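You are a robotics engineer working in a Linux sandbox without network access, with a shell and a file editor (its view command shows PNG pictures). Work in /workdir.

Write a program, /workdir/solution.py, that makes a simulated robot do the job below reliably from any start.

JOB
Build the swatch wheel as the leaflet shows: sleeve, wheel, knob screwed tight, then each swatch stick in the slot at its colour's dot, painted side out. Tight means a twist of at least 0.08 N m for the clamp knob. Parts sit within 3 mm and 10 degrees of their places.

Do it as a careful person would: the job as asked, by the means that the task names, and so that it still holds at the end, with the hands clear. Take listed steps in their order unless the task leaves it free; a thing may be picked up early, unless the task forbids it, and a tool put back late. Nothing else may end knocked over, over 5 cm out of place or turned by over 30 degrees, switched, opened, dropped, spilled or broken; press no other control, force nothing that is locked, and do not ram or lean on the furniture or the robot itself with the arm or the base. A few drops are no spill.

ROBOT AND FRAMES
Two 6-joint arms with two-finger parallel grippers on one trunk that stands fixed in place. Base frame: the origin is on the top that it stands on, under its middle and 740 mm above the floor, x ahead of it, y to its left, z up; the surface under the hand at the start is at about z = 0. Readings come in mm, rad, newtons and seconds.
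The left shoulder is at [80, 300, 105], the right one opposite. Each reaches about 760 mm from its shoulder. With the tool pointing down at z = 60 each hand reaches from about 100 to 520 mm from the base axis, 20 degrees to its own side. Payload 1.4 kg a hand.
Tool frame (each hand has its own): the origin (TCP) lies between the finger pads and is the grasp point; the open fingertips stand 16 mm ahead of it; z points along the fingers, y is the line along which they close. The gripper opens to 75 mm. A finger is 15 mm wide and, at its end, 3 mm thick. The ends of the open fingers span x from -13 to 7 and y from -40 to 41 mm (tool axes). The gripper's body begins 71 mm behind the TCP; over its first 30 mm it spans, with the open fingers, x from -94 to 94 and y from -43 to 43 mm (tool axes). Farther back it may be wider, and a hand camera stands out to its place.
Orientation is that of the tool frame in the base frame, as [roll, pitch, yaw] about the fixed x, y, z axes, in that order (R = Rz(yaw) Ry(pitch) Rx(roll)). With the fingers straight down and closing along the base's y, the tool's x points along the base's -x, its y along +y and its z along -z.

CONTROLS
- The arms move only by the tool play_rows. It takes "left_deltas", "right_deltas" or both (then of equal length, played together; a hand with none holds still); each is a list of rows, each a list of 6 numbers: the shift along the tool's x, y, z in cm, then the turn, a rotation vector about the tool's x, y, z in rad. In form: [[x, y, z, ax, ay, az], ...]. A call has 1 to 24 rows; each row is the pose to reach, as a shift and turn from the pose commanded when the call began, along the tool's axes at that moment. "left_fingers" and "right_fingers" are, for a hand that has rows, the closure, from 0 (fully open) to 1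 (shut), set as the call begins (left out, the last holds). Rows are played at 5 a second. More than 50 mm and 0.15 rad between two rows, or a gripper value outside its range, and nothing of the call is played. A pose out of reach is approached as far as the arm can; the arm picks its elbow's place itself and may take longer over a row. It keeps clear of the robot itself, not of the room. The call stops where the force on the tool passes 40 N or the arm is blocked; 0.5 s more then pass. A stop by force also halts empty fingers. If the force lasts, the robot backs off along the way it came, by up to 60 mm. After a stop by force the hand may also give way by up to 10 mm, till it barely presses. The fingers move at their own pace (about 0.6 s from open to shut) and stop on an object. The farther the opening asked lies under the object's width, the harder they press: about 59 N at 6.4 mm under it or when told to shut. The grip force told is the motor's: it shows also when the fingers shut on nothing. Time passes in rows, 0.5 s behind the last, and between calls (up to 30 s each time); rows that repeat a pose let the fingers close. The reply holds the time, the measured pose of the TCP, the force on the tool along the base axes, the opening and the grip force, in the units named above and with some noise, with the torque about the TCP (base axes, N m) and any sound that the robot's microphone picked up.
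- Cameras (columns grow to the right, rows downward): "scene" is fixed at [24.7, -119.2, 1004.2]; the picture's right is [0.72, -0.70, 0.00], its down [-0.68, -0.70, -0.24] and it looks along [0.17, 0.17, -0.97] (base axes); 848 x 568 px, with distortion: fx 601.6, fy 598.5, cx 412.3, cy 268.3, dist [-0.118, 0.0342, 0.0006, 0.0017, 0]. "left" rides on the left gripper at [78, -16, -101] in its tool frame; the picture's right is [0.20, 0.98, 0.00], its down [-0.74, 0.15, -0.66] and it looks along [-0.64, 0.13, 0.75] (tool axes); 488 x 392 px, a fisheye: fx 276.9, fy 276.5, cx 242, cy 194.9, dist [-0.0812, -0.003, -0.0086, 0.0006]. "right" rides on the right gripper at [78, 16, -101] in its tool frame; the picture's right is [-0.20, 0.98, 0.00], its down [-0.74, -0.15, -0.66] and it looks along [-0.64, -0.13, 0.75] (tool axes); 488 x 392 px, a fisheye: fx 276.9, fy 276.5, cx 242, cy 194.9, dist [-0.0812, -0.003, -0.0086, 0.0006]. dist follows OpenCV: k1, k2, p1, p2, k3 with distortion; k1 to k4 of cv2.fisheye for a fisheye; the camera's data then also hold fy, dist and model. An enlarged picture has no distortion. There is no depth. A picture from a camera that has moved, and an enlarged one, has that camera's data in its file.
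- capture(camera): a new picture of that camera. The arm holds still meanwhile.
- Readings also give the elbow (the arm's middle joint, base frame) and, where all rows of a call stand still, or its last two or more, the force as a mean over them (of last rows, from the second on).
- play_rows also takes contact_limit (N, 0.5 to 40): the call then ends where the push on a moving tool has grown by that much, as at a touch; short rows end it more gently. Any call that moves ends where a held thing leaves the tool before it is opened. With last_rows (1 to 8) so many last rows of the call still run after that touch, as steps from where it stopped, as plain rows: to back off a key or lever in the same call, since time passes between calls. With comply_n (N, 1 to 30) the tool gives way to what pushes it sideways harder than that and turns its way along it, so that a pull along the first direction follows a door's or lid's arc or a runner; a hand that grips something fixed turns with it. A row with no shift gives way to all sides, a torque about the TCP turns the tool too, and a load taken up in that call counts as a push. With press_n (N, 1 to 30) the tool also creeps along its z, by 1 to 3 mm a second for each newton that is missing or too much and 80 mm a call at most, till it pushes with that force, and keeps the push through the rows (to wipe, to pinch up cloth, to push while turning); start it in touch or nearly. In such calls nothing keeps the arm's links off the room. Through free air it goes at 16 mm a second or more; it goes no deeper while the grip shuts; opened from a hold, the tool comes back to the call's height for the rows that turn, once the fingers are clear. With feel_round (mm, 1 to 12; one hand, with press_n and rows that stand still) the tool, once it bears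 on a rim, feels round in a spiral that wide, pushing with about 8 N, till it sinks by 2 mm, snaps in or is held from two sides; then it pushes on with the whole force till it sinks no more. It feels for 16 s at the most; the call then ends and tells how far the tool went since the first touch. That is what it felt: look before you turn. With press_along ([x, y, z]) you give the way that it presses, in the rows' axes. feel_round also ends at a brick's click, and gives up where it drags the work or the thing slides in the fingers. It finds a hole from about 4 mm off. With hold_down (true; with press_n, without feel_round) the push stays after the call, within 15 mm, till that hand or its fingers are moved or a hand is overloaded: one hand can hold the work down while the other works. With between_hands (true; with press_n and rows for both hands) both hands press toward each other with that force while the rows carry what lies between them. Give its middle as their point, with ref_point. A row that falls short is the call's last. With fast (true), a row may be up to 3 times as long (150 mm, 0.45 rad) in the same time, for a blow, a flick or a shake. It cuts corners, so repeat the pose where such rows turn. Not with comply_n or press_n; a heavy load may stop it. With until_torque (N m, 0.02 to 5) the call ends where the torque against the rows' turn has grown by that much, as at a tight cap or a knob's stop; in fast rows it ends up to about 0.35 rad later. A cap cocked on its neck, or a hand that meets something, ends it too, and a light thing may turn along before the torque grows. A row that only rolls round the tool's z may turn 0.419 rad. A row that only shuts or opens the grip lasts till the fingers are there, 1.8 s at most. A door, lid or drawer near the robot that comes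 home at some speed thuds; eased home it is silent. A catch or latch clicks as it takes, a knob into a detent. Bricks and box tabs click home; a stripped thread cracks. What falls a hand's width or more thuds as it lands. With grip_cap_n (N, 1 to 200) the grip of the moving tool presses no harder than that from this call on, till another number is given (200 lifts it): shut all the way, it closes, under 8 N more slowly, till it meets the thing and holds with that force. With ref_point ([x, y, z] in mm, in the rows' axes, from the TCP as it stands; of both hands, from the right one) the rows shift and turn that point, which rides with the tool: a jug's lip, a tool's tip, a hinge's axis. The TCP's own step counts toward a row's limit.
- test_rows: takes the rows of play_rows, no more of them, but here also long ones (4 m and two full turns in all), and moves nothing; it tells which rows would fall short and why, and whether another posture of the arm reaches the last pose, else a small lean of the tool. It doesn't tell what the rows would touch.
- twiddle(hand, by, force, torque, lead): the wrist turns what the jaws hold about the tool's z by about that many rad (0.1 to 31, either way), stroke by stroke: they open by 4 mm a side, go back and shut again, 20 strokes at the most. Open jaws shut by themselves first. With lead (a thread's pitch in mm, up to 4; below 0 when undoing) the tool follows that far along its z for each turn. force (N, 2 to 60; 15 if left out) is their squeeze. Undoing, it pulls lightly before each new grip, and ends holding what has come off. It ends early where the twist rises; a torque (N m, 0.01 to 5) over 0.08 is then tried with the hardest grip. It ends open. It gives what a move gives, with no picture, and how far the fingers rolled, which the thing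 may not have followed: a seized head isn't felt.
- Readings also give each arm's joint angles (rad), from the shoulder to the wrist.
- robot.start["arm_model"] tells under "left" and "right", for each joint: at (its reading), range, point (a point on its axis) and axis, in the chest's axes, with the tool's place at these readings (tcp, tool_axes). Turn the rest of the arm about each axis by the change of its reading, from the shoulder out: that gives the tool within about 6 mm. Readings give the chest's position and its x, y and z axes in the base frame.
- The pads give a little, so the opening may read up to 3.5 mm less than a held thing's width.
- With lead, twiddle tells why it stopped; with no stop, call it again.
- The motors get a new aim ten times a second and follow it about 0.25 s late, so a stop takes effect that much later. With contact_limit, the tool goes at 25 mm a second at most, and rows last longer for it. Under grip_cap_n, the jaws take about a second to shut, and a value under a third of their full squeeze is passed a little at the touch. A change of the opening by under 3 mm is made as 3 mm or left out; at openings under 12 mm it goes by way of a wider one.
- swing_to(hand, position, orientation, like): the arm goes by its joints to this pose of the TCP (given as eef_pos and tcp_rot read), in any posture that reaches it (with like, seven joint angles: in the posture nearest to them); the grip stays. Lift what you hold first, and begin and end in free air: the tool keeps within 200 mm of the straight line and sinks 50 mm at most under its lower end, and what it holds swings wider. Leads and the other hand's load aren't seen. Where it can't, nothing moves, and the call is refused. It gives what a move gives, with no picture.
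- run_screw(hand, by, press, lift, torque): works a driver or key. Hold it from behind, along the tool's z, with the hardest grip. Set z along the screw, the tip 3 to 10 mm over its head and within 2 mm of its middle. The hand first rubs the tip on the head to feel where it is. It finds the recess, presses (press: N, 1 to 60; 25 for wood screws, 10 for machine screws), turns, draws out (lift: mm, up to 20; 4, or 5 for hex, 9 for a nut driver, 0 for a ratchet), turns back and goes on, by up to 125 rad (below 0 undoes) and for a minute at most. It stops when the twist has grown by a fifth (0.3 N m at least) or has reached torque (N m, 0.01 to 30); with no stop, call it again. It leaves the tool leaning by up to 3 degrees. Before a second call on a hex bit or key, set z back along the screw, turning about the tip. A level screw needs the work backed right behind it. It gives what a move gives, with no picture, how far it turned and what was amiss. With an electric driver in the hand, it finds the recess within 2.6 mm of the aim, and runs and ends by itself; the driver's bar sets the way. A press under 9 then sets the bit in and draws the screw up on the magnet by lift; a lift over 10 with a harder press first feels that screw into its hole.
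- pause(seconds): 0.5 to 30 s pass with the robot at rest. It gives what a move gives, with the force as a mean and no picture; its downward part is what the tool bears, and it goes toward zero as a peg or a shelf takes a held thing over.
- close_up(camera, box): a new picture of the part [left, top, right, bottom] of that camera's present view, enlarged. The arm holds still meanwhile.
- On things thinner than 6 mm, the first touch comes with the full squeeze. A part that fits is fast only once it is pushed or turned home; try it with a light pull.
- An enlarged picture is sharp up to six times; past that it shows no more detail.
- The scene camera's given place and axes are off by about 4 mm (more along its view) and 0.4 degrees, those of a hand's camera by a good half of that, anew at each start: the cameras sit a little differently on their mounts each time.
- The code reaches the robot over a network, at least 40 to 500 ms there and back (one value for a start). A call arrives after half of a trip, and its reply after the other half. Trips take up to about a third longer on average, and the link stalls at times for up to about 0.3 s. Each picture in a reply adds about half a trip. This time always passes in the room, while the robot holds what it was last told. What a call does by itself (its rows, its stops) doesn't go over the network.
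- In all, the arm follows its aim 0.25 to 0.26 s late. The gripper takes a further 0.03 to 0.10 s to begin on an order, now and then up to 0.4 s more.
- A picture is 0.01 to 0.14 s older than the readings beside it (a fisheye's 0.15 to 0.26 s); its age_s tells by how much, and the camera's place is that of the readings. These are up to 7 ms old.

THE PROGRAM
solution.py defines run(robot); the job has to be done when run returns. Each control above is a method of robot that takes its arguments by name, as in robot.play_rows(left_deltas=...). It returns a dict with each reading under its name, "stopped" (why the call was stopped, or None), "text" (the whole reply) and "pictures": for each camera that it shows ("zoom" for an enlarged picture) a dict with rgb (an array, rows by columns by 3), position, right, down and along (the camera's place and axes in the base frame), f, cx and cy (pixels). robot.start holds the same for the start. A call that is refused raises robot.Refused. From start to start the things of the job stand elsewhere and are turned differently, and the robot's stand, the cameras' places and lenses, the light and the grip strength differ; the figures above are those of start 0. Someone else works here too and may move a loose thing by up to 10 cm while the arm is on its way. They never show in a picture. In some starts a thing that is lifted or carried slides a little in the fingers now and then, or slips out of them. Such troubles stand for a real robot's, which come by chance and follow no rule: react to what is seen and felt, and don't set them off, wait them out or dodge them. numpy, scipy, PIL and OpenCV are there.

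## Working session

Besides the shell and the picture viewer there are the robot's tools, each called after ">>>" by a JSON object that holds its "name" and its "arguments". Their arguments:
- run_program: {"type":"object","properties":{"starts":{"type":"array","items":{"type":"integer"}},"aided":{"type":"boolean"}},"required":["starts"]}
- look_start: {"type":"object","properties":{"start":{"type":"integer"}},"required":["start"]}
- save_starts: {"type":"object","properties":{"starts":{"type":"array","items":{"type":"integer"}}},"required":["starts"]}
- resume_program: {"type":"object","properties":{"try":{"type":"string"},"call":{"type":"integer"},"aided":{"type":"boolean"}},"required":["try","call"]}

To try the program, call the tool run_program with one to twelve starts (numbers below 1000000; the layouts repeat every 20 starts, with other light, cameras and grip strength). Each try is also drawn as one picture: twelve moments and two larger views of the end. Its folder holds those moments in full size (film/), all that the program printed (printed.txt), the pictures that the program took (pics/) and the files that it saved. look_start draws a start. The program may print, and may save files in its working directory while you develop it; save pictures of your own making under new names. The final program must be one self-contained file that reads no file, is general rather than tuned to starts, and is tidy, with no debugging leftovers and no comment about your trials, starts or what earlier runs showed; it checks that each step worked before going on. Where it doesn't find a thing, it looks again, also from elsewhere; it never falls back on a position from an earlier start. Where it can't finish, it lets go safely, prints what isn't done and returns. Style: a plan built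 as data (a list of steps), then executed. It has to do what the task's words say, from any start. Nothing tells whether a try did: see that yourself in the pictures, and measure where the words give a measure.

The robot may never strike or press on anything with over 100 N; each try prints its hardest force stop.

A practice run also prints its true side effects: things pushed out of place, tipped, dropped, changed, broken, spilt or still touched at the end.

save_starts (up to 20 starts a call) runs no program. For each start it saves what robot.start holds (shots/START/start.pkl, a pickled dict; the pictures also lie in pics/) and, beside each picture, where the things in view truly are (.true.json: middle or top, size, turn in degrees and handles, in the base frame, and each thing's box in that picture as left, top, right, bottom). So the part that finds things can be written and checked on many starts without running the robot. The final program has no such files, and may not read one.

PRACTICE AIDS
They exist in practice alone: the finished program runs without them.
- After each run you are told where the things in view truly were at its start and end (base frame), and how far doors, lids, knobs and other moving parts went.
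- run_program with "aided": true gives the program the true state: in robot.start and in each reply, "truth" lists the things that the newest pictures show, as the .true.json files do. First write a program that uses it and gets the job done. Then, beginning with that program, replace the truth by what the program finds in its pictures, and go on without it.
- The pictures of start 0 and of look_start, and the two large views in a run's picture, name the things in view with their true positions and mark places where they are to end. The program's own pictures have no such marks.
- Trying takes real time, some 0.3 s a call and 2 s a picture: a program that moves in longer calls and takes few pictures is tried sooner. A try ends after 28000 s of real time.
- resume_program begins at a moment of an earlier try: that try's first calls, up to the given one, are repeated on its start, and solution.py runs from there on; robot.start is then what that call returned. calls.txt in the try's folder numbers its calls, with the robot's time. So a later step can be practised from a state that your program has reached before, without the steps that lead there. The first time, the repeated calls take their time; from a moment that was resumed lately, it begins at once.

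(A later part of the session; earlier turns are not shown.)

```bash
cd /workdir && cat src/d_*.py src/e_*.py
```

```text
# ------------------------------------------------------------------------------------------ vision

TONE = np.array([[1 / 3, 1.4, -0.7], [1 / 3, -1.4, -0.7], [1 / 3, 0, 1.4]])  # brightness and two hues


def tone(rgb):
    return np.log(np.asarray(rgb, float) + 15) @ TONE


def contrast(change, outside, colour):
    """The strength of a change of tone, counted in full where it leads away from the colour."""
    away = tone(outside) - tone(colour)
    away[..., 0] -= np.clip(away[..., 0], -0.25, 0.25)
    return 0.75 * np.maximum((change * unit(away)).sum(-1), 0) + 0.25 * norm(change, axis=-1)


def showing(edges, eye):
    """Which edge samples show to one eye or to each of many."""
    a, b = (eye @ edges[:, k].T > (edges[:, k] * edges[:, 0]).sum(1) for k in (3, 4))
    return a != b


def hidden(eye, points, bodies):
    result = np.zeros(len(points), bool)
    for body in bodies:
        back = inv(body.pose)
        start, ends = apply(back, eye[None])[0], apply(back, points)
        for solid in body.shape.solids:
            result |= solid.hides(start, ends)
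    return result


class Lens:
    """The projection of a picture, from points in its camera's frame."""

    def __init__(self, picture):
        self.size = np.array(picture["rgb"].shape[1::-1])
        self.focal = np.array([picture["f"], picture.get("fy", picture["f"])])
        self.middle = np.array([picture["cx"], picture["cy"]])
        self.fisheye = picture["dist"] if picture.get("model") == "fisheye" else None

    def pixels(self, points):
        across, depth = points[..., :2], points[..., 2:]
        if self.fisheye is None:
            return across / np.maximum(depth, 1e-3) * self.focal + self.middle
        radius = norm(across, axis=-1, keepdims=True) + 1e-9
        angle = np.minimum(np.arctan2(radius, depth), 1.4)
        bend = np.polyval([*self.fisheye[::-1], 1], angle * angle)
        return across * (angle * bend / radius) * self.focal + self.middle

    def inside(self, pixels, border=3):
        framed = ((pixels > border) & (pixels < self.size - 1 - border)).all(-1)
        if self.fisheye is None:
            return framed
        return framed & (norm(pixels - self.middle, axis=-1) < self.size[0] / 2 - border)


class View(Lens):
    """A picture from a camera, with the bodies that may hide each other in it."""

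    def __init__(self, picture, camera, bodies, cast):
        super().__init__(picture)
        self.rgb = (picture["rgb"] / cast).astype(np.float32)
        self.camera, self.bodies, self.blurred = camera, bodies, {}
        self.shown, self.missed = set(), set()  # the bodies found, and those in plain sight that were not
        self.free = np.ones(self.rgb.shape[:2], np.uint8)

    def colours(self, pixels, blur=1.0):
        blur = round(blur * 4) / 4
        if blur not in self.blurred:
            self.blurred[blur] = cv2.GaussianBlur(self.rgb, (0, 0), blur)
        places = np.clip(pixels, -9, 9999).reshape(-1, 2).astype(np.float32)
        rows = np.pad(places, ((0, 1000 - len(places) % 1000), (0, 0))).reshape(-1, 1000, 2)
        values = cv2.remap(self.blurred[blur], rows, None, cv2.INTER_LINEAR, borderMode=cv2.BORDER_REPLICATE)
        return values.reshape(-1, 3)[:len(places)].reshape(pixels.shape[:-1] + (3,))

    def visible(self, body, pose):
        """The edge samples in sight of a body that has this pose in the camera's frame."""
        eye = inv(pose)[:3, 3]
        edges = body.shape.edges[showing(body.shape.edges, eye)]
        edges = edges[self.inside(self.pixels(apply(pose, edges[:, 0])))]
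        for solid in body.shape.solids:
            edges = edges[~solid.hides(eye, edges[:, 0])]
        others = [other for other in self.bodies if other is not body and other.known]
        return edges[~hidden(self.camera.pose[:3, 3], apply(body.pose, edges[:, 0]), others)]

    def extent(self, body):
        """About how many pixels of a body's edges are in sight."""
        pose = inv(self.camera.pose) @ body.pose
        pixels = self.pixels(apply(pose, self.visible(body, pose)[:, 0]))
        return 8 * len(np.unique(pixels // 8, axis=0))

    def exposes(self, body):
        """Whether most of a body should be in sight."""
        pose = inv(self.camera.pose) @ body.pose
        return len(self.visible(body, pose)) > 0.5 * showing(body.shape.edges, inv(pose)[:3, 3]).sum()

    def normals(self, points, tangents, outward):
        """The pixels of edge points, and the outward normals of the edges there."""
        pixels = self.pixels(points)
        ahead = unit(self.pixels(points + 0.1 * tangents) - pixels)
        side = np.sign((np.cross(points, tangents) * outward).sum(-1, keepdims=True))
        return pixels, side * ahead[..., ::-1] * (-1, 1)

    def score(self, poses, edges, gap, whole=False):
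        """How well the edges, at each of many poses, part their colour from another one (0 to 1).

        For a whole outline, an edge counts only as far as one that faces the other way is there too.
        """
        scores = []
        for batch in np.array_split(poses, 1 + len(poses) * len(edges) // 300000):
            shown = showing(edges, seen_from(batch, np.zeros(3)))
            i, k = np.nonzero(shown)
            turned = edges[k, :3] @ np.swapaxes(batch[i, :3, :3], 1, 2)
            pixels, normals = self.normals(turned[:, 0] + batch[i, :3, 3], turned[:, 1], turned[:, 2])
            inner, outer = (self.colours(pixels + s * gap * normals, max(1, gap / 3)) for s in (-1, 1))
            strength = contrast(tone(outer) - tone(inner), outer, edges[k, 5])
            likeness = 1 / (1 + (((tone(inner) - tone(edges[k, 5])) / (0.9, 0.4, 0.4)) ** 2).sum(1))
            column, row = np.clip(pixels, 0, self.size - 1).astype(int).T
            merit = strength / (strength + 0.15) * likeness * self.inside(pixels) * self.free[row, column]
            total, *lopsided = (np.bincount(i, merit * weight, len(batch)) for weight in (1, *normals.T))
            scores.append((total - whole * np.hypot(*lopsided)) / (shown.sum(1) + 1))
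        return np.concatenate(scores)

    def trace(self, pose, edges, span):
        """Looks across each edge for up to span pixels. Gives the places found, normals and weights."""
        pixels, normals = self.normals(apply(pose, edges[:, 0]), *(edges[:, k] @ pose[:3, :3].T for k in (1, 2)))
        step = max(0.5, span / 8)
        offsets = np.arange(-int(span / step) - 2, int(span / step) + 3) * step
        lines = pixels[:, None] + offsets[:, None] * normals[:, None]
        aside = (normals[:, ::-1] * (-1.5, 1.5))[:, None]
        blur = max(0.75, step)
        colours = sum(self.colours(lines + s * aside, blur) for s in (-1, 0, 1)) / 3
        change = (colours[:, 2:] - colours[:, :-2]) / (colours.mean(1, keepdims=True) + 15) @ TONE
        outside = self.colours(lines[:, 1:-1] + 2 * blur * normals[:, None], blur)
        strength = contrast(change, outside, edges[:, None, 5])[:, 1:-1]
        size = norm(change, axis=-1)
        strength *= (size[:, 1:-1] >= size[:, :-2]) & (size[:, 1:-1] > size[:, 2:])
        rows, best = np.arange(len(edges)), np.argmax(strength * np.exp(-(offsets[2:-2] / span) ** 2), 1)
        a, b, c = (size[rows, best + k] for k in range(3))
        found = offsets[best + 2] + step * np.clip((a - c) / np.minimum(2 * (a - 2 * b + c), -1e-6), -0.5, 0.5)
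        return pixels + found[:, None] * normals, normals, np.clip(strength[rows, best] / 0.04, 0, 1) ** 2

    def slopes(self, pose, edges, normals):
        """How many pixels each edge moves outward with each part of a twist of the body."""
        steps = spread(0.01, 0.01)
        moved = self.pixels(apply(pose @ twist(np.diag(steps)), edges[:, 0]))
        return ((moved - self.pixels(apply(pose, edges[:, 0]))) * normals).sum(-1).T / steps

    def fit(self, body, guess, prior, within=None):
        """Fits a body's pose. Gives the twist from the guess, its covariance and the share of edges found."""
        edges, offset = self.visible(body, guess), np.zeros(6)
        if len(edges) < 12:
            return offset, prior, 0.0
        root = np.linalg.cholesky(prior if within is None else inv(inv(prior) + inv(within)))
        random = np.random.default_rng(0)
        doubt = np.percentile(norm(self.slopes(guess, edges, self.trace(guess, edges, 2)[1]) @ root, axis=1), 80)
        width = 1.6
        while doubt * width > 2.5:
            tries = offset + width * random.normal(size=(1200, 6)) @ root.T
            tries[0] = offset
            scores = self.score(guess @ twist(tries), edges[::1 + len(edges) // 90],
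                                np.clip(doubt * width / 3, 1.5, 7))
            offset = tries[np.argmax(scores - 0.004 * ((tries @ inv(root).T) ** 2).sum(1))]
            width /= 2.5
        stiffness = np.pad(inv(prior), (0, 1))
        stiffness[6, 6] = 1 / 0.5 ** 2
        state = np.r_[offset, 0.0]  # the seventh unknown lets the whole outline swell
        for span in (np.clip(3 * doubt, 3, 6), 3, 2):
            edges = self.visible(body, guess @ twist(state[:6]))
            if len(edges) < 12:
                return np.zeros(6), prior, 0.0
            found, normals, weights = self.trace(guess @ twist(state[:6]), edges, span)
            slopes = np.c_[self.slopes(guess @ twist(state[:6]), edges, normals), np.ones(len(edges))]
            for reach in span * np.array([0.7, 0.5, 0.4]):
                pixels = self.pixels(apply(guess @ twist(state[:6]), edges[:, 0]))
                misses = ((pixels - found) * normals).sum(1) + state[6]
                trust = weights / (1 + (misses / reach) ** 2) ** 2
                trust *= min(1, 60 / (trust.sum() + 1e-9)) / 0.6 ** 2
                information = slopes.T @ (slopes * trust[:, None]) + stiffness
                state -= np.linalg.solve(information, slopes.T @ (trust * misses) + stiffness @ state)
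        return state[:6], inv(information)[:6, :6], np.mean(weights * (np.abs(misses) < 1.2))

    def observe(self, body, least=0.45, within=None):
        """Looks for a body near its believed place and, if it is there, corrects the belief."""
        belief = body.belief
        jacobian = body.freedom[:, None] * adjoint(inv(body.pose)) @ (body.jacobian() - self.camera.jacobian())
        ray = np.r_[seen_from(body.pose, self.camera.pose[:3, 3]), 0, 0, 0] * body.misfit[3]
        prior = jacobian @ belief.covariance @ jacobian.T + np.outer(ray, ray) + scatter(body.misfit)
        step, posterior, share = self.fit(body, inv(self.camera.pose) @ body.pose, prior, within)
        found = share >= least + step @ inv(prior) @ step / 100
        if found:
            belief.correct(jacobian, prior, step, posterior)
            self.shown.add(body)
        elif self.exposes(body):
            self.missed.add(body)
        return found

    def observe_moved(self, body, *doubts):
        """Looks for a body once more, with these doubts (node, deviations, perhaps a frame) added."""
        before = body.belief.covariance.copy()
        for node, *doubt in doubts:
            node.doubt(*doubt)
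        found = self.observe(body, 0.6)
        if not found:
            body.belief.covariance = before
        return found

    def blank(self, bodies):
        """Leaves what these bodies cover, and nothing else, out of the scores."""
        self.free[:] = 1
        for body in bodies:
            for solid in body.shape.solids:
                points = apply(inv(self.camera.pose) @ body.pose, solid.points)
                if points[:, 2].min() > 10:
                    outline = cv2.convexHull(self.pixels(points).astype(np.int32))
                    cv2.fillConvexPoly(self.free, outline, 0)

    def search(self, body, places, coarseness, whole=False):
        """The best of many places for a body, and its score. They lie about coarseness mm apart."""
        poses = inv(self.camera.pose) @ places
        centres = apply(poses, body.shape.centre[None])[:, 0]
        order = np.nonzero(self.inside(self.pixels(centres), -100 * (body.shape.radius > 200)))[0]
        if not len(order):
            return None, 0.0
        gap = np.clip(0.7 * coarseness * self.focal[0] / np.median(norm(centres[order], axis=1)), 1.5, 7)
        edges = np.random.default_rng(0).permutation(body.shape.edges)
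        while True:
            count = max(12, 1200000 // len(order))
            scores = self.score(poses[order], edges[:count], gap, whole)
            if count >= len(edges):
                return places[order[np.argmax(scores)]], scores.max()
            order = order[np.argsort(-scores)[:len(order) // 12]]


# --------------------------------------------------------------------------------------------- arm

class Drag:
    """How far each motor rests behind its command: a bias from the load, plus friction either way."""

    FRICTION = np.array([5, 8, 9.5, 7, 6.5, 5.5]) * 1e-3
    PRIOR = np.diag([4e-3, 2e-3]) ** 2
    SCATTER = 2e-3

    def __init__(self):
        self.state, self.covariance = np.c_[np.zeros(6), self.FRICTION], np.tile(self.PRIOR, (6, 1, 1))
        self.bias, self.friction = self.state.T

    def fade(self, keep):
        self.covariance = keep ** 2 * self.covariance + (1 - keep ** 2) * self.PRIOR
        self.friction += (1 - keep) * 0.3 * (self.FRICTION - self.friction)

    def learn(self, senses, gaps):
        """Takes in the gaps left by joints that have turned in these senses (1, -1, or 0 for none)."""
        slopes = np.c_[np.abs(senses), senses]
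        shared = np.einsum("jab,jb->ja", self.covariance, slopes)
        gain = shared / ((slopes * shared).sum(1, keepdims=True) + self.SCATTER ** 2)
        self.state += gain * np.clip(gaps - (slopes * self.state).sum(1), -0.02, 0.02)[:, None]
        self.covariance -= gain[:, :, None] * shared[:, None]


class Arm:
    """One arm. Poses given to it are true ones; it makes up for its errors, friction and backlash."""

    SLACK = spread(0.7, 0.15)  # what the model of the joints leaves unexplained
    BACKLASH = np.array([3, 1, 0.9, 1.2, 3, 3]) * 1e-3  # how far each link trails its motor
    SUBSETS = np.stack(grid(*[(0, 1)] * 6), 1)
    RADII = np.array([125, 85, 85, 40, 45])
    FULL_WIDTH = 75.0

    def __init__(self, robot, belief, side, readings):
        self.robot, self.belief, self.side, self.readings = robot, belief, side, readings
        start, picture = robot.start, robot.start["pictures"][side]
        self.chain = Chain(belief, start["arm_model"][side], np.array(start["chest position"]))
        self.tool = Node(belief, self.chain, np.eye(4), self.SLACK)
        self.mount = inv(self.tool_reading(start)) @ self.camera_reading(picture)
        self.camera = Node(belief, self.tool, self.mount, spread(2, 0.25))
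        self.lens, self.cast = Lens(picture), np.ones(3)
        self.fingers = [Body(belief, "finger", finger_shape(s), self.tool) for s in (-1, 1)]
        self.palm = Body(belief, "palm", palm_shape(-np.sign(self.mount[1, 3])), self.tool, np.eye(4))
        self.drag, self.sent, self.held, self.opening = Drag(), None, None, self.FULL_WIDTH
        self.take_readings(start)

    def tool_reading(self, reply):
        return frame(reply[f"{self.side}_eef_pos"], Rotation.from_euler("xyz", reply[f"{self.side}_tcp_rot"]))

    @staticmethod
    def camera_reading(picture):
        axes = np.c_[picture["right"], picture["down"], picture["along"]]
        return frame(picture["position"], Rotation.from_matrix(axes))

    @property
    def angles(self):
        return self.chain.angles

    @property
    def width(self):
        return self.readings[f"{self.side}_width"]

    @property
    def bodies(self):
        return [*self.fingers, self.palm] + ([self.held] if self.held else [])

    @property
    def origin(self):
        """The joint command that rows start from, as far as it is known."""
        return self.motors if self.sent is None else self.sent

    def follow(self, reading, commands=()):
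        """Takes in a reading of the tool's pose, reached by these commands. The links trail the motors."""
        self.motors, angles = self.chain.inverse(inv(self.chain.root) @ reading), self.angles
        loose = self.drag.friction + self.BACKLASH + 3 * Drag.SCATTER
        for command in commands:
            angles = np.clip(angles, command - self.drag.bias - loose, command - self.drag.bias + loose)
        angles = np.clip(angles, self.motors - self.BACKLASH, self.motors + self.BACKLASH)
        keep = np.exp(-norm(angles - self.angles) / 0.4 - 0.01)
        self.tool.local = twist(keep * untwist(self.tool.local))
        self.belief.fade(self.tool, keep, self.SLACK * np.sqrt(1 - keep ** 2))
        self.drag.fade(keep)
        self.chain.angles = angles
        self.chain.nudge(0)

    def take_readings(self, reply, commands=()):
        self.follow(self.tool_reading(reply), commands)
        self.readings.update(reply)
        for side, finger in zip((-1, 1), self.fingers):
            finger.attach(self.tool, shift(0, side * self.width / 2), spread((0.1, 0.3, 0.1), 0.02))

    def call(self, control, commands=(), **arguments):
        try:
            reply = getattr(self.robot, control)(**arguments)
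        except self.robot.Refused as refusal:
            raise Setback(f"{control} was refused: {refusal}") from refusal
        if "clock" in reply:
            self.take_readings(reply, () if reply["stopped"] else commands)
        return reply

    def aim(self, tools):
        """The joint angles at which the tool truly has these poses."""
        angles = self.chain.inverse(inv(self.chain.parent.pose) @ tools @ inv(self.tool.local)) - self.chain.errors
        return angles - self.chain.sag(angles)

    def tools(self, angles):
        """The true poses of the tool at these joint angles."""
        return self.chain.parent.pose @ self.chain.forward(self.chain.bent(angles)) @ self.tool.local

    def spheres(self, angles):
        """The middles of the spheres round wrist and hand that the robot keeps from its other arm's."""
        links = self.chain.links(angles)
        hand = apply(links[-1] @ self.chain.flange, np.array([(-44, 0, -80), (0, 0, 0), self.mount[:3, 3]]))
        points = np.concatenate([np.stack([links[3], links[4]], -3)[..., :3, 3], hand], -2)
        return apply(self.chain.root, points)

    def within_limits(self, angles):
        return np.clip(angles, self.chain.limits[:, 0] + DEG, self.chain.limits[:, 1] - DEG)

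    def play(self, commands, opening=None, **options):
        """Plays rows through these joint commands."""
        if opening is not None:
            self.opening = opening
        commands = np.vstack([self.origin, self.within_limits(commands)])
        counts = 1 + (row_lengths(self.chain.forward(commands)) / 1.08).astype(int)
        commands = np.vstack([np.linspace(a, b, n + 1)[1:] for a, b, n in zip(commands, commands[1:], counts)])
        for angles in np.array_split(commands, 1 + (len(commands) - 1) // 24):
            rows = untwist(inv(self.chain.forward(self.origin)) @ self.chain.forward(angles)) / (10, 10, 10, 1, 1, 1)
            reply = self.call("play_rows", angles, **options, **{
                f"{self.side}_deltas": rows.tolist(), f"{self.side}_fingers": 1 - self.opening / self.FULL_WIDTH})
            if reply["stopped"] or "out of reach" in reply["text"]:
                self.sent = None
                raise Stop(f"the {self.side} arm: {reply['stopped'] or 'a row fell short'}")
            if self.sent is not None:
                self.sent = angles[-1]

    def regain_command(self):
        """After a stop the commanded pose is not known; in free air a swing on the spot sets it anew."""
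        if self.sent is None:
            angles = self.within_limits(self.motors)
            pose = self.chain.root @ self.chain.forward(angles)
            self.call("swing_to", hand=self.side, position=pose[:3, 3].tolist(),
                      like=list(self.readings[f"{self.side}_joint angles"]),
                      orientation=Rotation.from_matrix(pose[:3, :3]).as_euler("xyz").tolist())
            self.sent = angles

    def set_fingers(self, opening, rows=4, **options):
        """Opens or shuts the fingers with the arm's joints eased."""
        here = self.motors if self.sent is None else self.angles + self.drag.bias
        self.play(np.tile(here, (rows, 1)), opening, **options)

    def steer(self, path, free, **options):
        """Takes the links through these angles. In free air it learns the drag on the joints."""
        path, before = self.within_limits(path), self.angles
        ahead = path[np.minimum(np.arange(len(path)) + 2, len(path) - 1)]
        meant = np.array(list(accumulate(np.diff(ahead, axis=0, prepend=[before]) / 0.001,
                                         lambda sense, step: np.clip(sense + step, -1, 1), initial=0))[1:])
        self.play(path + self.drag.bias + meant * (self.drag.friction + self.BACKLASH), **options)
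        if free and self.sent is not None:
            moved = np.abs(self.angles - before) > 0.0007
            senses = np.where(moved, np.sign(self.angles - before), np.trunc(meant[-1]))
            self.drag.learn(senses, self.sent - self.motors + ~moved * senses * Drag.SCATTER)

    def glide(self, goal, step=5.0, free=True):
        """Moves straight to a pose, or as far toward it as the arm reaches, step mm a row."""
        way = untwist(inv(self.tool.pose) @ goal)
        count = int(max(2, np.ceil(norm(way[:3]) / step), np.ceil(norm(way[3:]) / 0.05)))
        path = self.aim(self.tool.pose @ twist(way * np.linspace(0, 1, count + 1)[1:, None]))
        path = path[np.isfinite(path.sum(1).cumsum())]
        if len(path):
            self.steer(path, free)

    def trim(self, goal, point, tolerance):
        """Nears a pose with only those joints that gain more at a point of the tool than they scatter."""
        centre = shift(*apply(self.tool.pose, point[None])[0])
        scales = spread((1, 1, 2.5), (2, 2, 3))
        miss = untwist(inv(centre) @ goal @ inv(self.tool.pose) @ centre) / scales
        slopes = adjoint(inv(centre)) @ self.chain.columns() / scales[:, None] * self.SUBSETS[:, None]
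        steps = (self.within_limits(self.angles + np.linalg.pinv(slopes) @ miss) - self.angles) * self.SUBSETS
        left = np.einsum("sij,sj->si", slopes, steps) - miss
        costs = (left ** 2).sum(1) + Drag.SCATTER ** 2 * (slopes ** 2).sum((1, 2))
        if costs[0] - costs.min() < tolerance ** 2:
            return False
        self.steer(self.angles + np.linspace(0, steps[np.argmin(costs)], 3)[1:], True)
        return True

    def settle(self, goal, point, tolerance, tries=5):
        """Comes to a pose, judged at a point of the tool, until a further try promises too little."""
        if norm(untwist(inv(self.tool.pose) @ goal) / spread(5, 3)) > 1:
            self.glide(goal)
        for _ in range(tries):
            if not self.trim(goal, point, tolerance):
                break

    def nodded(self, angles, drop):
        """These angles with the shoulder alone turned so that the hand sinks by drop."""
        return angles + np.eye(6)[1] * drop / (norm(self.chain.forward(angles)[:2, 3]) - self.chain.offset)
```

```bash
cd /workdir && cat src/f0*.py src/f1*.py src/f2*.py
```

```text
# ------------------------------------------------------------------------------------------- parts

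STEEP = (-110, -90, -70, -56, -48, 62, 70, 78, 90, 110, 125)  # the tilts that reach a part lying on its side


class Grip(namedtuple("Grip", "pose width opening cost")):
    """A way to hold a part; the pose is the tool's, in the part's frame."""

    def slip(self, mm, degrees):
        """The deviations of a part that slides and swivels between the pads. A flat face stays flat on them."""
        rocking = degrees * (0.15 if self.width < 6 else 0.5)
        return spread((mm, 0.1 * mm, mm), (rocking, degrees, rocking))


class Seat(namedtuple("Seat", "parent local depth mouth")):
    """A place for a part. The part is free from depth above it, and fits closely from mouth down."""

    def pose(self, height=0.0):
        return self.parent.pose @ self.local @ shift(0, 0, height)


def grips(yaws, tilts, liked, tips, width, opening, cost=0.0, pad=8.0):
    """Grips from above, with the fingertips at a height and the last pad mm of them round the axis."""
    return [Grip(shift(0, 0, tips + pad * np.cos(tilt * DEG) + 6 * abs(np.sin(tilt * DEG)))
                 @ pointing(yaw * DEG, tilt * DEG) @ shift(0, 0, pad - 16), width, opening,
                 cost + ((tilt - liked) / 50) ** 2) for yaw in yaws for tilt in tilts]


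class Part(Body):
    """A loose part. Its spins are the turns that leave it as it is."""

    def __init__(self, belief, name, shape, ways, spins=turns(360), play=spread((0.5, 0.5, 1), 2)):
        super().__init__(belief, name, shape)
        self.grips, self.spins, self.play = ways, spins, play
        self.grip = self.seat = self.last_seat = None
        self.freedom[5] = len(spins) == 1

    @property
    def sunk(self):
        """How far the part has to rise to be free of the seat that it was last at."""
        seat = self.last_seat
        if not seat or not seat.parent.known:
            return 0.0
        x, y, z = seen_from(seat.pose(), self.pose[:3, 3])
        return max(seat.depth - z, 0.0) if seat.depth and np.hypot(x, y) < 10 else 0.0

    def rest(self, seat, spun=np.eye(4)):
        self.seat = self.last_seat = seat
        deviations = self.play if seat.depth else spread((2, 2, 0.2), (0.3, 0.3, 3))
        self.attach(seat.parent, seat.local @ spun, deviations, shift(0, 0, 5))

    def forget(self):
        self.parent = self.local = self.seat = None

    def nudge(self, step):
        super().nudge(step * self.freedom)


class Stick(Part):
    """A swatch stick. It is held by the faces of its head, or by the edges of its shank when it lies flat."""

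    def __init__(self, belief, colour):
        ways = grips((90, 270), range(-16, 41, 8), 16, 47, 3, 22, pad=14)
        for tilt in STEEP:
            pad = (1.6 - 6 * np.cos(tilt * DEG)) / abs(np.sin(tilt * DEG))
            ways += grips((0, 180), [tilt], tilt, 24, 11, 24, 3.0, pad) + grips((0, 180), [tilt], tilt, 3, 11, 24, 9.0, pad)
        super().__init__(belief, colour, stick_shape(PAINTS[colour]), ways, play=spread(0.5, (2.5, 4, 1.5)))
        self.misfit[5] = 3 * DEG  # its outline tells little of a turn about its length


def make_parts(belief):
    sleeve = grips([0], range(15, 50, 10), 30, 25, 20, 50) + grips([0], STEEP, 30, 28, 20, 50, 2.0, 6)
    knob = grips([0], range(8, 33, 8), 12, 3.5, 28, 56) + grips([0], STEEP, 12, 3.5, 28, 56, 2.0, 6)
    parts = [Part(belief, "sleeve", sleeve_shape(), sleeve, turns(15)),
             Part(belief, "wheel", wheel_shape(), grips(range(0, 360, 15), range(0, 30, 8), 8, DISC_TOP + 3, 31, 60)),
             Part(belief, "knob", knob_shape(), knob, turns(15), spread((0.5, 0.5, 2.5), 2)),
             *(Stick(belief, colour) for colour in PAINTS)]
    return {part.name: part for part in parts}


# ------------------------------------------------------------------------------------------- bench

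class Bench:
    """The arms and the things before them: looking at them and moving clear of them."""

    MAST = np.vstack([circle(50, z, 12, 10) for z in range(0, 500, 30)])
    ROOM = 40.0

    def __init__(self, robot):
        self.belief = belief = Belief()
        readings = {}  # the newest ones, whichever arm's call has brought them
        self.arms = {side: Arm(robot, belief, side, readings) for side in ("left", "right")}
        self.board, self.foot = Body(belief, "board", board_shape()), Body(belief, "foot", foot_shape())
        self.racks = [Body(belief, "rack", rack_shape(), self.board, place, spread(0.6, 0.15)) for place in RACKS]
        self.parts = make_parts(belief)
        self.wheel, self.sticks = self.parts["wheel"], [self.parts[colour] for colour in PAINTS]
        self.rack_seats = [Seat(rack, slot, RACK_TOP, RACK_TOP) for rack in self.racks for slot in RACK_SLOTS]
        self.wheel_seats = [Seat(self.wheel, slot, *[DISC_TOP - SLOT_FLOOR] * 2) for slot in WHEEL_SLOTS]
        self.things = [self.board, self.foot, *self.racks, *self.parts.values()]
        self.stand = np.vstack([self.MAST] + [circle(55, z, 12, *arm.chain.root[:2, 3])
                                              for arm in self.arms.values() for z in range(20, 180, 30)])
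        self.leaflet = np.inf  # the x from which the leaflet leans back, once the board before it is found
        self.setbacks, self.random = 0, np.random.default_rng(0)

    def other(self, arm):
        return next(other for other in self.arms.values() if other is not arm)

    def holder(self, part):
        return next((arm for arm in self.arms.values() if arm.held is part), None)

    @property
    def bodies(self):
        return [b for b in self.things[1:] if b.known] + [b for arm in self.arms.values() for b in arm.bodies[:3]]

    def lose(self, *bodies):
        """Gives up the places of these bodies. The hands keep clear of where they last were."""
        for thing in self.things:
            thing.last_points = thing.points
        for body in bodies:
            body.forget()

    def looseness(self, scale=1.0):
        """How far a touch may shift the foot, and turn the wheel in its play on the post."""
        doubts = [(self.foot, scale * spread((0.3, 0.3, 0), (0, 0, 0.15)))]
        if self.wheel.parent is self.foot:
            doubts.append((self.wheel, spread(0.1, (0.3, 0.3, 0.8 * scale))))
        return doubts

    def jostle(self, scale=1.0):
        for node, deviations in self.looseness(scale):
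            node.doubt(deviations)

    def whim(self, shape):
        """Random costs that grow with the setbacks in a step, so that its tries differ."""
        return 0.3 * min(max(self.setbacks - 1, 0), 3) * self.random.random(shape)

    # ------------------------------------------------------------------------------------- moving

    def obstacles(self, arm, without=(), other_hand=True):
        bodies = [b for b in self.things[1:] if b is not arm.held and b not in without]
        if other_hand:
            bodies += self.other(arm).bodies[:3]
        return np.vstack([self.stand] + [b.points for b in bodies])

    def clearance(self, arm, tools, points, width=None, loaded=True, ground=BOARD_TOP):
        """The room round a hand at each pose: to the points, the ground, and the leaflet."""
        width = arm.width if width is None else width
        pieces = [(shift(0, s * width / 2), f.shape) for s, f in zip((-1, 1), arm.fingers)]
        pieces += [(b.local, b.shape) for b in arm.bodies[2:3 + loaded]]
        floor = ground - 5 if self.foot.known else BOARD_TOP + POST_TOP
        room = np.full(len(tools), self.ROOM)
        for local, shape in pieces:
            poses = tools @ local
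            for solid in shape.solids:
                x, _, z = np.moveaxis(apply(poses, solid.corners), -1, 0)
                room = np.minimum(room, np.minimum(z - floor, self.leaflet + 0.45 * z - x).min(1))
                centres = apply(poses, solid.centre[None])[:, 0]
                squares = (centres ** 2).sum(1)[:, None] - 2 * centres @ points.T + (points ** 2).sum(1)
                i, k = np.nonzero(squares < (solid.radius + room.clip(0))[:, None] ** 2)
                np.minimum.at(room, i, solid.heights(seen_from(poses[i], points[k])).max(1, initial=-99))
        return room

    def arm_gap(self, arm, angles, other_angles):
        """The room between the arms, at each of the angles for the one and the worst for the other."""
        spheres = arm.spheres(angles)[..., None, :, None, :]
        apart = norm(spheres - self.other(arm).spheres(other_angles)[:, None], axis=-1)
        return (apart - arm.RADII[:, None] - arm.RADII).min((-1, -2, -3))

    def route(self, arm, goal, width):
        """Joint angles, row by row, that lead to a goal on the arch with the most room, or None."""
        t = np.linspace(0, 1, 33)
        progress = np.clip((t - 0.1) / 0.8, 0, 1)
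        direct = arm.angles + (progress ** 2 * (3 - 2 * progress))[:, None] * (goal - arm.angles)
        rise, draw = (a[:, None] for a in grid((0, 30, 60, 100, 150), (0, 50, 110, -40)))
        arch = np.clip(np.minimum(t, 1 - t) / 0.25, 0, 1)
        back = draw * np.sin(np.pi * progress)
        detours = shift(-back * np.cos(direct[:, 0]), -back * np.sin(direct[:, 0]), rise * arch)
        paths = arm.within_limits(arm.aim(detours @ arm.tools(direct)))
        paths = paths[np.isfinite(paths).all((1, 2))]
        tools = arm.tools(paths)
        room = self.clearance(arm, tools.reshape(-1, 4, 4), self.obstacles(arm), width).reshape(len(paths), -1)
        least = np.minimum(room[:, 1:], room[:, :-1])
        rows = row_lengths(tools) / np.clip(least / 30, 0.25, 1)
        cost = (rows * (1 + 6 * np.clip(1 - least / 30, 0, 2) ** 2)).sum(1)
        for gaps, enough in ((room, 6), (self.arm_gap(arm, paths, self.other(arm).angles[None]), 0)):
            cost[gaps.min(1) < np.minimum(enough, gaps[:, [0, -1]].min(1) - 0.7)] = np.inf
        best = np.argmin(cost)
        if not np.isfinite(cost[best]):
            return None
        clock = np.r_[0, np.cumsum(rows[best] + 1e-6)]
        times = np.linspace(0, clock[-1], int(clock[-1]) + 3)[1:]
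        return np.stack([np.interp(times, clock, joint) for joint in paths[best].T], 1)

    def travel(self, arm, tool, opening=None):
        arm.regain_command()
        goal = arm.aim(tool)
        if arm.chain.margin(goal) < -6 * DEG:
            raise Setback(f"a pose is out of the {arm.side} arm's reach")
        path = self.route(arm, arm.within_limits(goal), max(arm.width, opening or 0))
        if path is None:
            raise Setback(f"there is no free way for the {arm.side} arm")
        arm.play(path + arm.drag.bias, opening)

    def park(self, arm):
        outward = spin(2, np.sign(arm.chain.root[1, 3]) * 15 * DEG)
        rest = arm.chain.root @ outward @ shift(215, 0, 130) @ pointing(0, 25 * DEG)
        if norm((rest - arm.tool.pose)[:3, 3]) > 20:
            self.travel(arm, rest)

    # ------------------------------------------------------------------------------------ looking

    def viewpoint(self, arm, points, dislike, distances, other_angles):
        """The tool pose that shows these points best. dislike rates the directions to the eye.

        It keeps well away from the other arm, at each of the joint angles given for that.
        """
        yaw, tilt, distance, aside = grid(np.arange(0, 360, 15) * DEG, np.arange(10, 70, 8) * DEG,
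                                          distances, np.array([-25, 0, 25]) * DEG)
        centre = points.mean(0)
        spot = arm.mount @ spin(0, 21 * DEG) @ spin(1, aside) @ shift(0, 0, distance)
        tools = shift(*centre) @ pointing(yaw, tilt) @ shift(*-spot[:, :3, 3].T)
        angles = arm.aim(tools)
        cameras = tools @ arm.mount
        framed = arm.lens.inside(arm.lens.pixels(apply(inv(cameras), points)), 12).mean(1)
        cost = (dislike(unit(cameras[:, :3, 3] - centre)) + distance / 600 + 3 * (1 - framed)
                + 0.1 * np.abs(aside) + 0.03 * norm(angles - arm.angles, axis=1) + self.whim(len(tools)))
        order = np.nonzero((arm.chain.margin(angles) > 5 * DEG) & (self.arm_gap(arm, angles, other_angles) > 0))[0]
        order = order[self.clearance(arm, tools[order], self.obstacles(arm), arm.FULL_WIDTH) > 30]
        others = [b for b in self.bodies if b not in arm.bodies]
        best, lowest = None, np.inf
        for k in order[np.argsort(cost[order])][:80]:
            if cost[k] >= lowest:
                break
            blind = hidden(cameras[k, :3, 3], points, others)
            blind |= hidden(arm.camera.pose[:3, 3], apply(arm.tool.pose @ inv(tools[k]), points), arm.bodies)
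            if cost[k] + 2 * blind.mean() < lowest and self.route(arm, angles[k], arm.FULL_WIDTH) is not None:
                best, lowest = tools[k], cost[k] + 2 * blind.mean()
        if best is None:
            raise Setback(f"there is no place for the {arm.side} hand to look from")
        return best

    def face(self, arm, points, dislike, distances=(190, 240, 300)):
        """Brings a hand's camera to where it sees the points, with the other hand out of the way."""
        other = self.other(arm)
        self.park(other)
        tool = self.viewpoint(arm, points, dislike, distances, other.angles[None])
        self.travel(arm, tool, None if arm.held else arm.FULL_WIDTH)

    def look(self, arm, points=None, subject=None):
        """Takes a picture, enlarged round the points if any, and sets the belief by the landmarks in it."""
        if points is None:
            picture = arm.call("capture", camera=arm.side)["pictures"][arm.side]
        else:
            points = apply(inv(arm.camera.pose), points)
            pixels = np.clip(arm.lens.pixels(points), 0, arm.lens.size)
            side = max(np.ptp(pixels, axis=0).max() + 24, 125 * arm.lens.focal[0] / norm(points.mean(0)))
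            side = min(side, arm.lens.size[1] - 2)
            low = np.clip((pixels.min(0) + pixels.max(0) - side) / 2, 0, arm.lens.size - side - 1)
            box = [int(v) for v in (*low, *(low + side))]
            picture = arm.call("close_up", camera=arm.side, box=box)["pictures"]["zoom"]
        arm.follow(arm.camera_reading(picture) @ inv(arm.mount))
        view = View(picture, arm.camera, self.bodies, arm.cast)
        landmarks = [b for b in (self.wheel, self.foot, *self.racks)
                     if b.known and b is not subject and not self.holder(b)]
        for landmark in sorted(landmarks, key=view.extent, reverse=True):
            extent = view.extent(landmark)
            if extent > 60 and not view.observe(landmark, 0.55) and extent > 200:
                if not view.shown:
                    view.observe_moved(landmark, (arm.tool, 3 * arm.SLACK))
                if landmark not in view.shown and self.foot in (landmark, landmark.parent):
                    view.observe_moved(landmark, *self.looseness(8))
        return view


# ------------------------------------------------------------------------------------------- scout

def from_about(azimuth, elevation):
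    """A dislike for the directions to the eye that stray from this one."""
    toward = (spin(2, azimuth * DEG) @ spin(1, -elevation * DEG))[:3, 0]
    return lambda eyes: 3 * (1 - eyes @ toward)


def lying(step, length, thickness):
    """The poses of a part on its side, with its middle over the origin."""
    return turns(step) @ shift(length / 2, 0, thickness / 2) @ spin(1, -90 * DEG)


NONE = np.zeros((0, 4, 4))
Stances = namedtuple("Stances", "step upright tumbled")  # how a thing may rest; the step of the search in mm
STANCES = {
    "board": Stances(12, turns(3, -90, 90), NONE), "foot": Stances(6, turns(15), NONE),
    "wheel": Stances(7, turns(10), NONE), "sleeve": Stances(3, turns(360), lying(15, 50, 21.8)),
    "knob": Stances(3, turns(360), lying(20, 18, 28.8)),
    **dict.fromkeys(PAINTS, Stances(5, NONE, np.vstack([lying(10, 74, 2.8) @ face for face in turns(180)])))}

LOOKOUTS = [  # hand, middle of the view, azimuth and elevation of the eye, what is looked for
    ("left", (340, 210), 170, 62, ("wheel", "foot", "board")),
    ("left", (290, 110), 110, 62, ("wheel", "foot", "board")),
    ("right", (320, 130), 250, 55, ("wheel", "foot")),
    ("right", (350, -170), 180, 62, ("sleeve", "knob")),
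]


def within(body, points):
    inner = apply(inv(body.pose), points)
    return np.min([solid.heights(inner).max(1) for solid in body.shape.solids], 0)


class Scout:
    """Finds the things on the table: at the start, and whenever one is not where it was."""

    def __init__(self, bench):
        self.bench = bench

    def ground(self, body, step, anywhere):
        """The points on which a body may rest: on the board, or else also on table, foot and wheel."""
        bench = self.bench
        flat = block(np.arange(150, min(520, bench.leaflet), step), np.arange(-380, 420, step), [0])
        if not bench.board.known:
            return flat + BOARD_TOP * Z
        levels = [flat] if anywhere else []
        for support, top in ((bench.board, 0), (bench.foot, FOOT_TOP), (bench.wheel, DISC_TOP))[:3 if anywhere else 1]:
            if support.known:
                level = flat + (support.pose[2, 3] + top) * Z
                levels.append(level[within(support, level - 3 * Z) < 0])
        points = np.vstack(levels)
        for other in bench.things:
            if other.known and other is not body:
                points = points[within(other, points + 5 * Z) > 3]
        return points

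    def spot(self, view, body, anywhere):
        """Looks for a body all over a picture. A wheel on the foot stands in for the foot."""
        bench = self.bench
        marker, offset = (bench.wheel, bench.wheel.local) if bench.wheel.parent is body else (body, np.eye(4))
        step, upright, tumbled = STANCES[marker.name]
        points = self.ground(body, step, anywhere)
        seen = apply(inv(view.camera.pose), points)
        points = points[view.inside(view.pixels(seen), -100) & (norm(seen, axis=1) < (420 if anywhere else np.inf))]
        stances = np.vstack([upright, tumbled]) if anywhere else upright
        places = (shift(*points.T)[:, None] @ stances @ offset).reshape(-1, 4, 4)
        for _ in range(4 if anywhere else 1):
            view.blank(bench.bodies)
            place, score = view.search(marker, places, step, anywhere)
            view.blank([])
            if score < 0.12 or self.verify(view, body, marker, place, offset):
                return
            places = places[norm((places - place)[:, :3, 3], axis=1) > 45]

    def verify(self, view, body, marker, place, offset):
        """Takes a body to be where the search has put its marker, if the marker's edges fit there."""
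        bench, step = self.bench, STANCES[marker.name].step
        swing, tilt = np.array([step, 0.1]) / marker.shape.radius / DEG
        height, tilt = (0.15, tilt) if place[2, 2] > 0.7 else (4.0, 8.0)
        cell = spread((step, step, height), (tilt, tilt, swing))
        body.attach(None, place @ inv(offset), cell * (8, 8, 1, 1, 1, 4), offset @ marker.level(place))
        if marker in (bench.foot, bench.wheel):
            nearer = view.fit(marker, inv(view.camera.pose) @ place, scatter(cell))[0]
            body.local = view.search(marker, place @ twist(nearer) @ turns(3), 2)[0] @ inv(offset)
        view.bodies = bench.bodies
        near = scatter(np.maximum(cell, spread(4, 3)), marker.level(place))
        if not view.observe(marker, 0.8 if body in (bench.board, *bench.sticks) else 0.6, near):
            body.forget()
        elif body is bench.board:
            bench.leaflet = min(bench.leaflet, body.pose[0, 3] + BOARD_SIZE[0] / 2)
        return body.known

    def confirm(self, arm, part):
        """Looks at a part that has been found lying about once more, enlarged and from another side."""
        sight = unit((arm.camera.pose - part.pose)[:3, 3])
        with suppress(Setback):
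            self.bench.face(arm, part.points, lambda eyes: 8 * (eyes @ sight - 0.75) ** 2 + 1 - eyes[:, 2])
        if not self.bench.look(arm, part.points, part).observe(part, 0.6):
            part.forget()

    def balance(self, arm, view):
        """Learns a camera's colour cast from the bare plastic of the wheel."""
        points = apply(self.bench.wheel.pose, circle(31, DISC_TOP, 48))
        pixels = view.pixels(apply(inv(arm.camera.pose), points))
        clear = view.inside(pixels) & ~hidden(arm.camera.pose[:3, 3], points, view.bodies)
        if clear.sum() > 15:
            arm.cast = arm.cast * np.median(view.colours(pixels[clear]), axis=0) / PLASTIC

    def sweep(self, side, middle, azimuth, elevation, names, anywhere=False):
        """Looks from one place for those of these things that are missing."""
        bench = self.bench
        arm = bench.arms[side]
        patch = block(*np.add.outer(middle, (-70, 0, 70)), [BOARD_TOP])
        bench.face(arm, patch, from_about(azimuth, elevation), (260, 320, 380))
        view = bench.look(arm)
        for finger in arm.fingers:
            view.observe(finger, 0.7)
        for name in names:
            body = next(thing for thing in bench.things if thing.name == name)
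            seat = getattr(body, "last_seat", None)
            if body.local is None and seat and seat.parent.known:
                body.rest(seat)
                if not view.observe(body, 0.6):
                    body.forget()
            if body.local is None:
                self.spot(view, body, anywhere)
                if anywhere and body.known:
                    self.confirm(arm, body)
        if "wheel" in names and bench.wheel in view.shown and not anywhere:
            self.balance(arm, view)

    def find(self, body):
        """Looks for one thing from many places, first round where it was last seen."""
        last = body.points.mean(0) if len(body.points) else (330, 0)
        x, y = np.clip(last[:2], (200, -300), (430, 330))
        near, far, aside = ("left", "right", 70) if y > 0 else ("right", "left", -70)
        places = [(near, (x, y), 180, 65), (near, (x, y), 180 - aside, 55), (far, (x, y), 180 + aside, 55),
                  *((side, (300, s * y), 180, 65) for y in (60, 230) for side, s in (("left", 1), ("right", -1)))]
        for place in places:
            with suppress(Setback):
                self.sweep(*place, [body.name], isinstance(body, Part))
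            if body.known:
                return
        raise Setback(f"the {body.name} is not to be seen")

    def survey(self):
        """Finds the board, the foot and the parts of the stack."""
        bench = self.bench
        for lookout in LOOKOUTS:
            with suppress(Setback):
                self.sweep(*lookout)
        for body in bench.things:
            if body.local is None and body not in bench.sticks:
                self.find(body)

    def read_racks(self):
        """Tells the sticks in the racks apart by their paint, judged against their bare shanks."""
        bench, tones = self.bench, []
        head, shank = (block([1.4], (-2.5, 0, 2.5), z) for z in ((50, 54, 58, 62, 66), (16, 20, 24)))
        for rack, arm in zip(bench.racks, bench.arms.values()):
            heads, shanks = apply(RACK_SLOTS, head), apply(RACK_SLOTS, shank)
            front = np.arctan2(rack.pose[1, 0], rack.pose[0, 0]) / DEG
            bench.face(arm, apply(rack.pose, np.vstack([*heads, rack.shape.points])), from_about(front, 39))
            view = bench.look(arm)
            if rack not in view.shown:
                bench.lose(bench.board)
                raise Setback("a rack is not where it should be")
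            paint, bare = (tone(view.colours(view.pixels(apply(inv(arm.camera.pose) @ rack.pose, points))))
                           for points in (heads, shanks))
            tones += list(np.median(paint, 1) - np.median(bare, (0, 1)))
        differences = tone(list(PAINTS.values()))[:, None] - tones
        misfits = norm((differences - differences.mean((0, 1))) / (0.3, 0.25, 0.25), axis=-1)
        sticks, slots = linear_sum_assignment(misfits ** 2)
        if misfits[sticks, slots].max() > 4:
            raise Setback("the colours of the sticks are not clear")
        for stick, slot in zip(sticks, slots):
            bench.sticks[stick].rest(bench.rack_seats[slot])

    def unseen(self, parts):
        """Looks at the wheel from several sides. Gives those of these seated parts that never show."""
        bench, left = self.bench, set(parts)
        for side, azimuth in (("left", 130), ("right", 230), ("left", 80), ("right", 280)):
            points = apply(bench.wheel.pose, rod(75, 0, 75, 8))
            with suppress(Setback):
                bench.face(bench.arms[side], points, from_about(azimuth, 45), (240, 300))
                view = bench.look(bench.arms[side], points)
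                left -= {part for part in parts if part in left and view.observe(part, 0.5)}
            if not left:
                break
        return left
```

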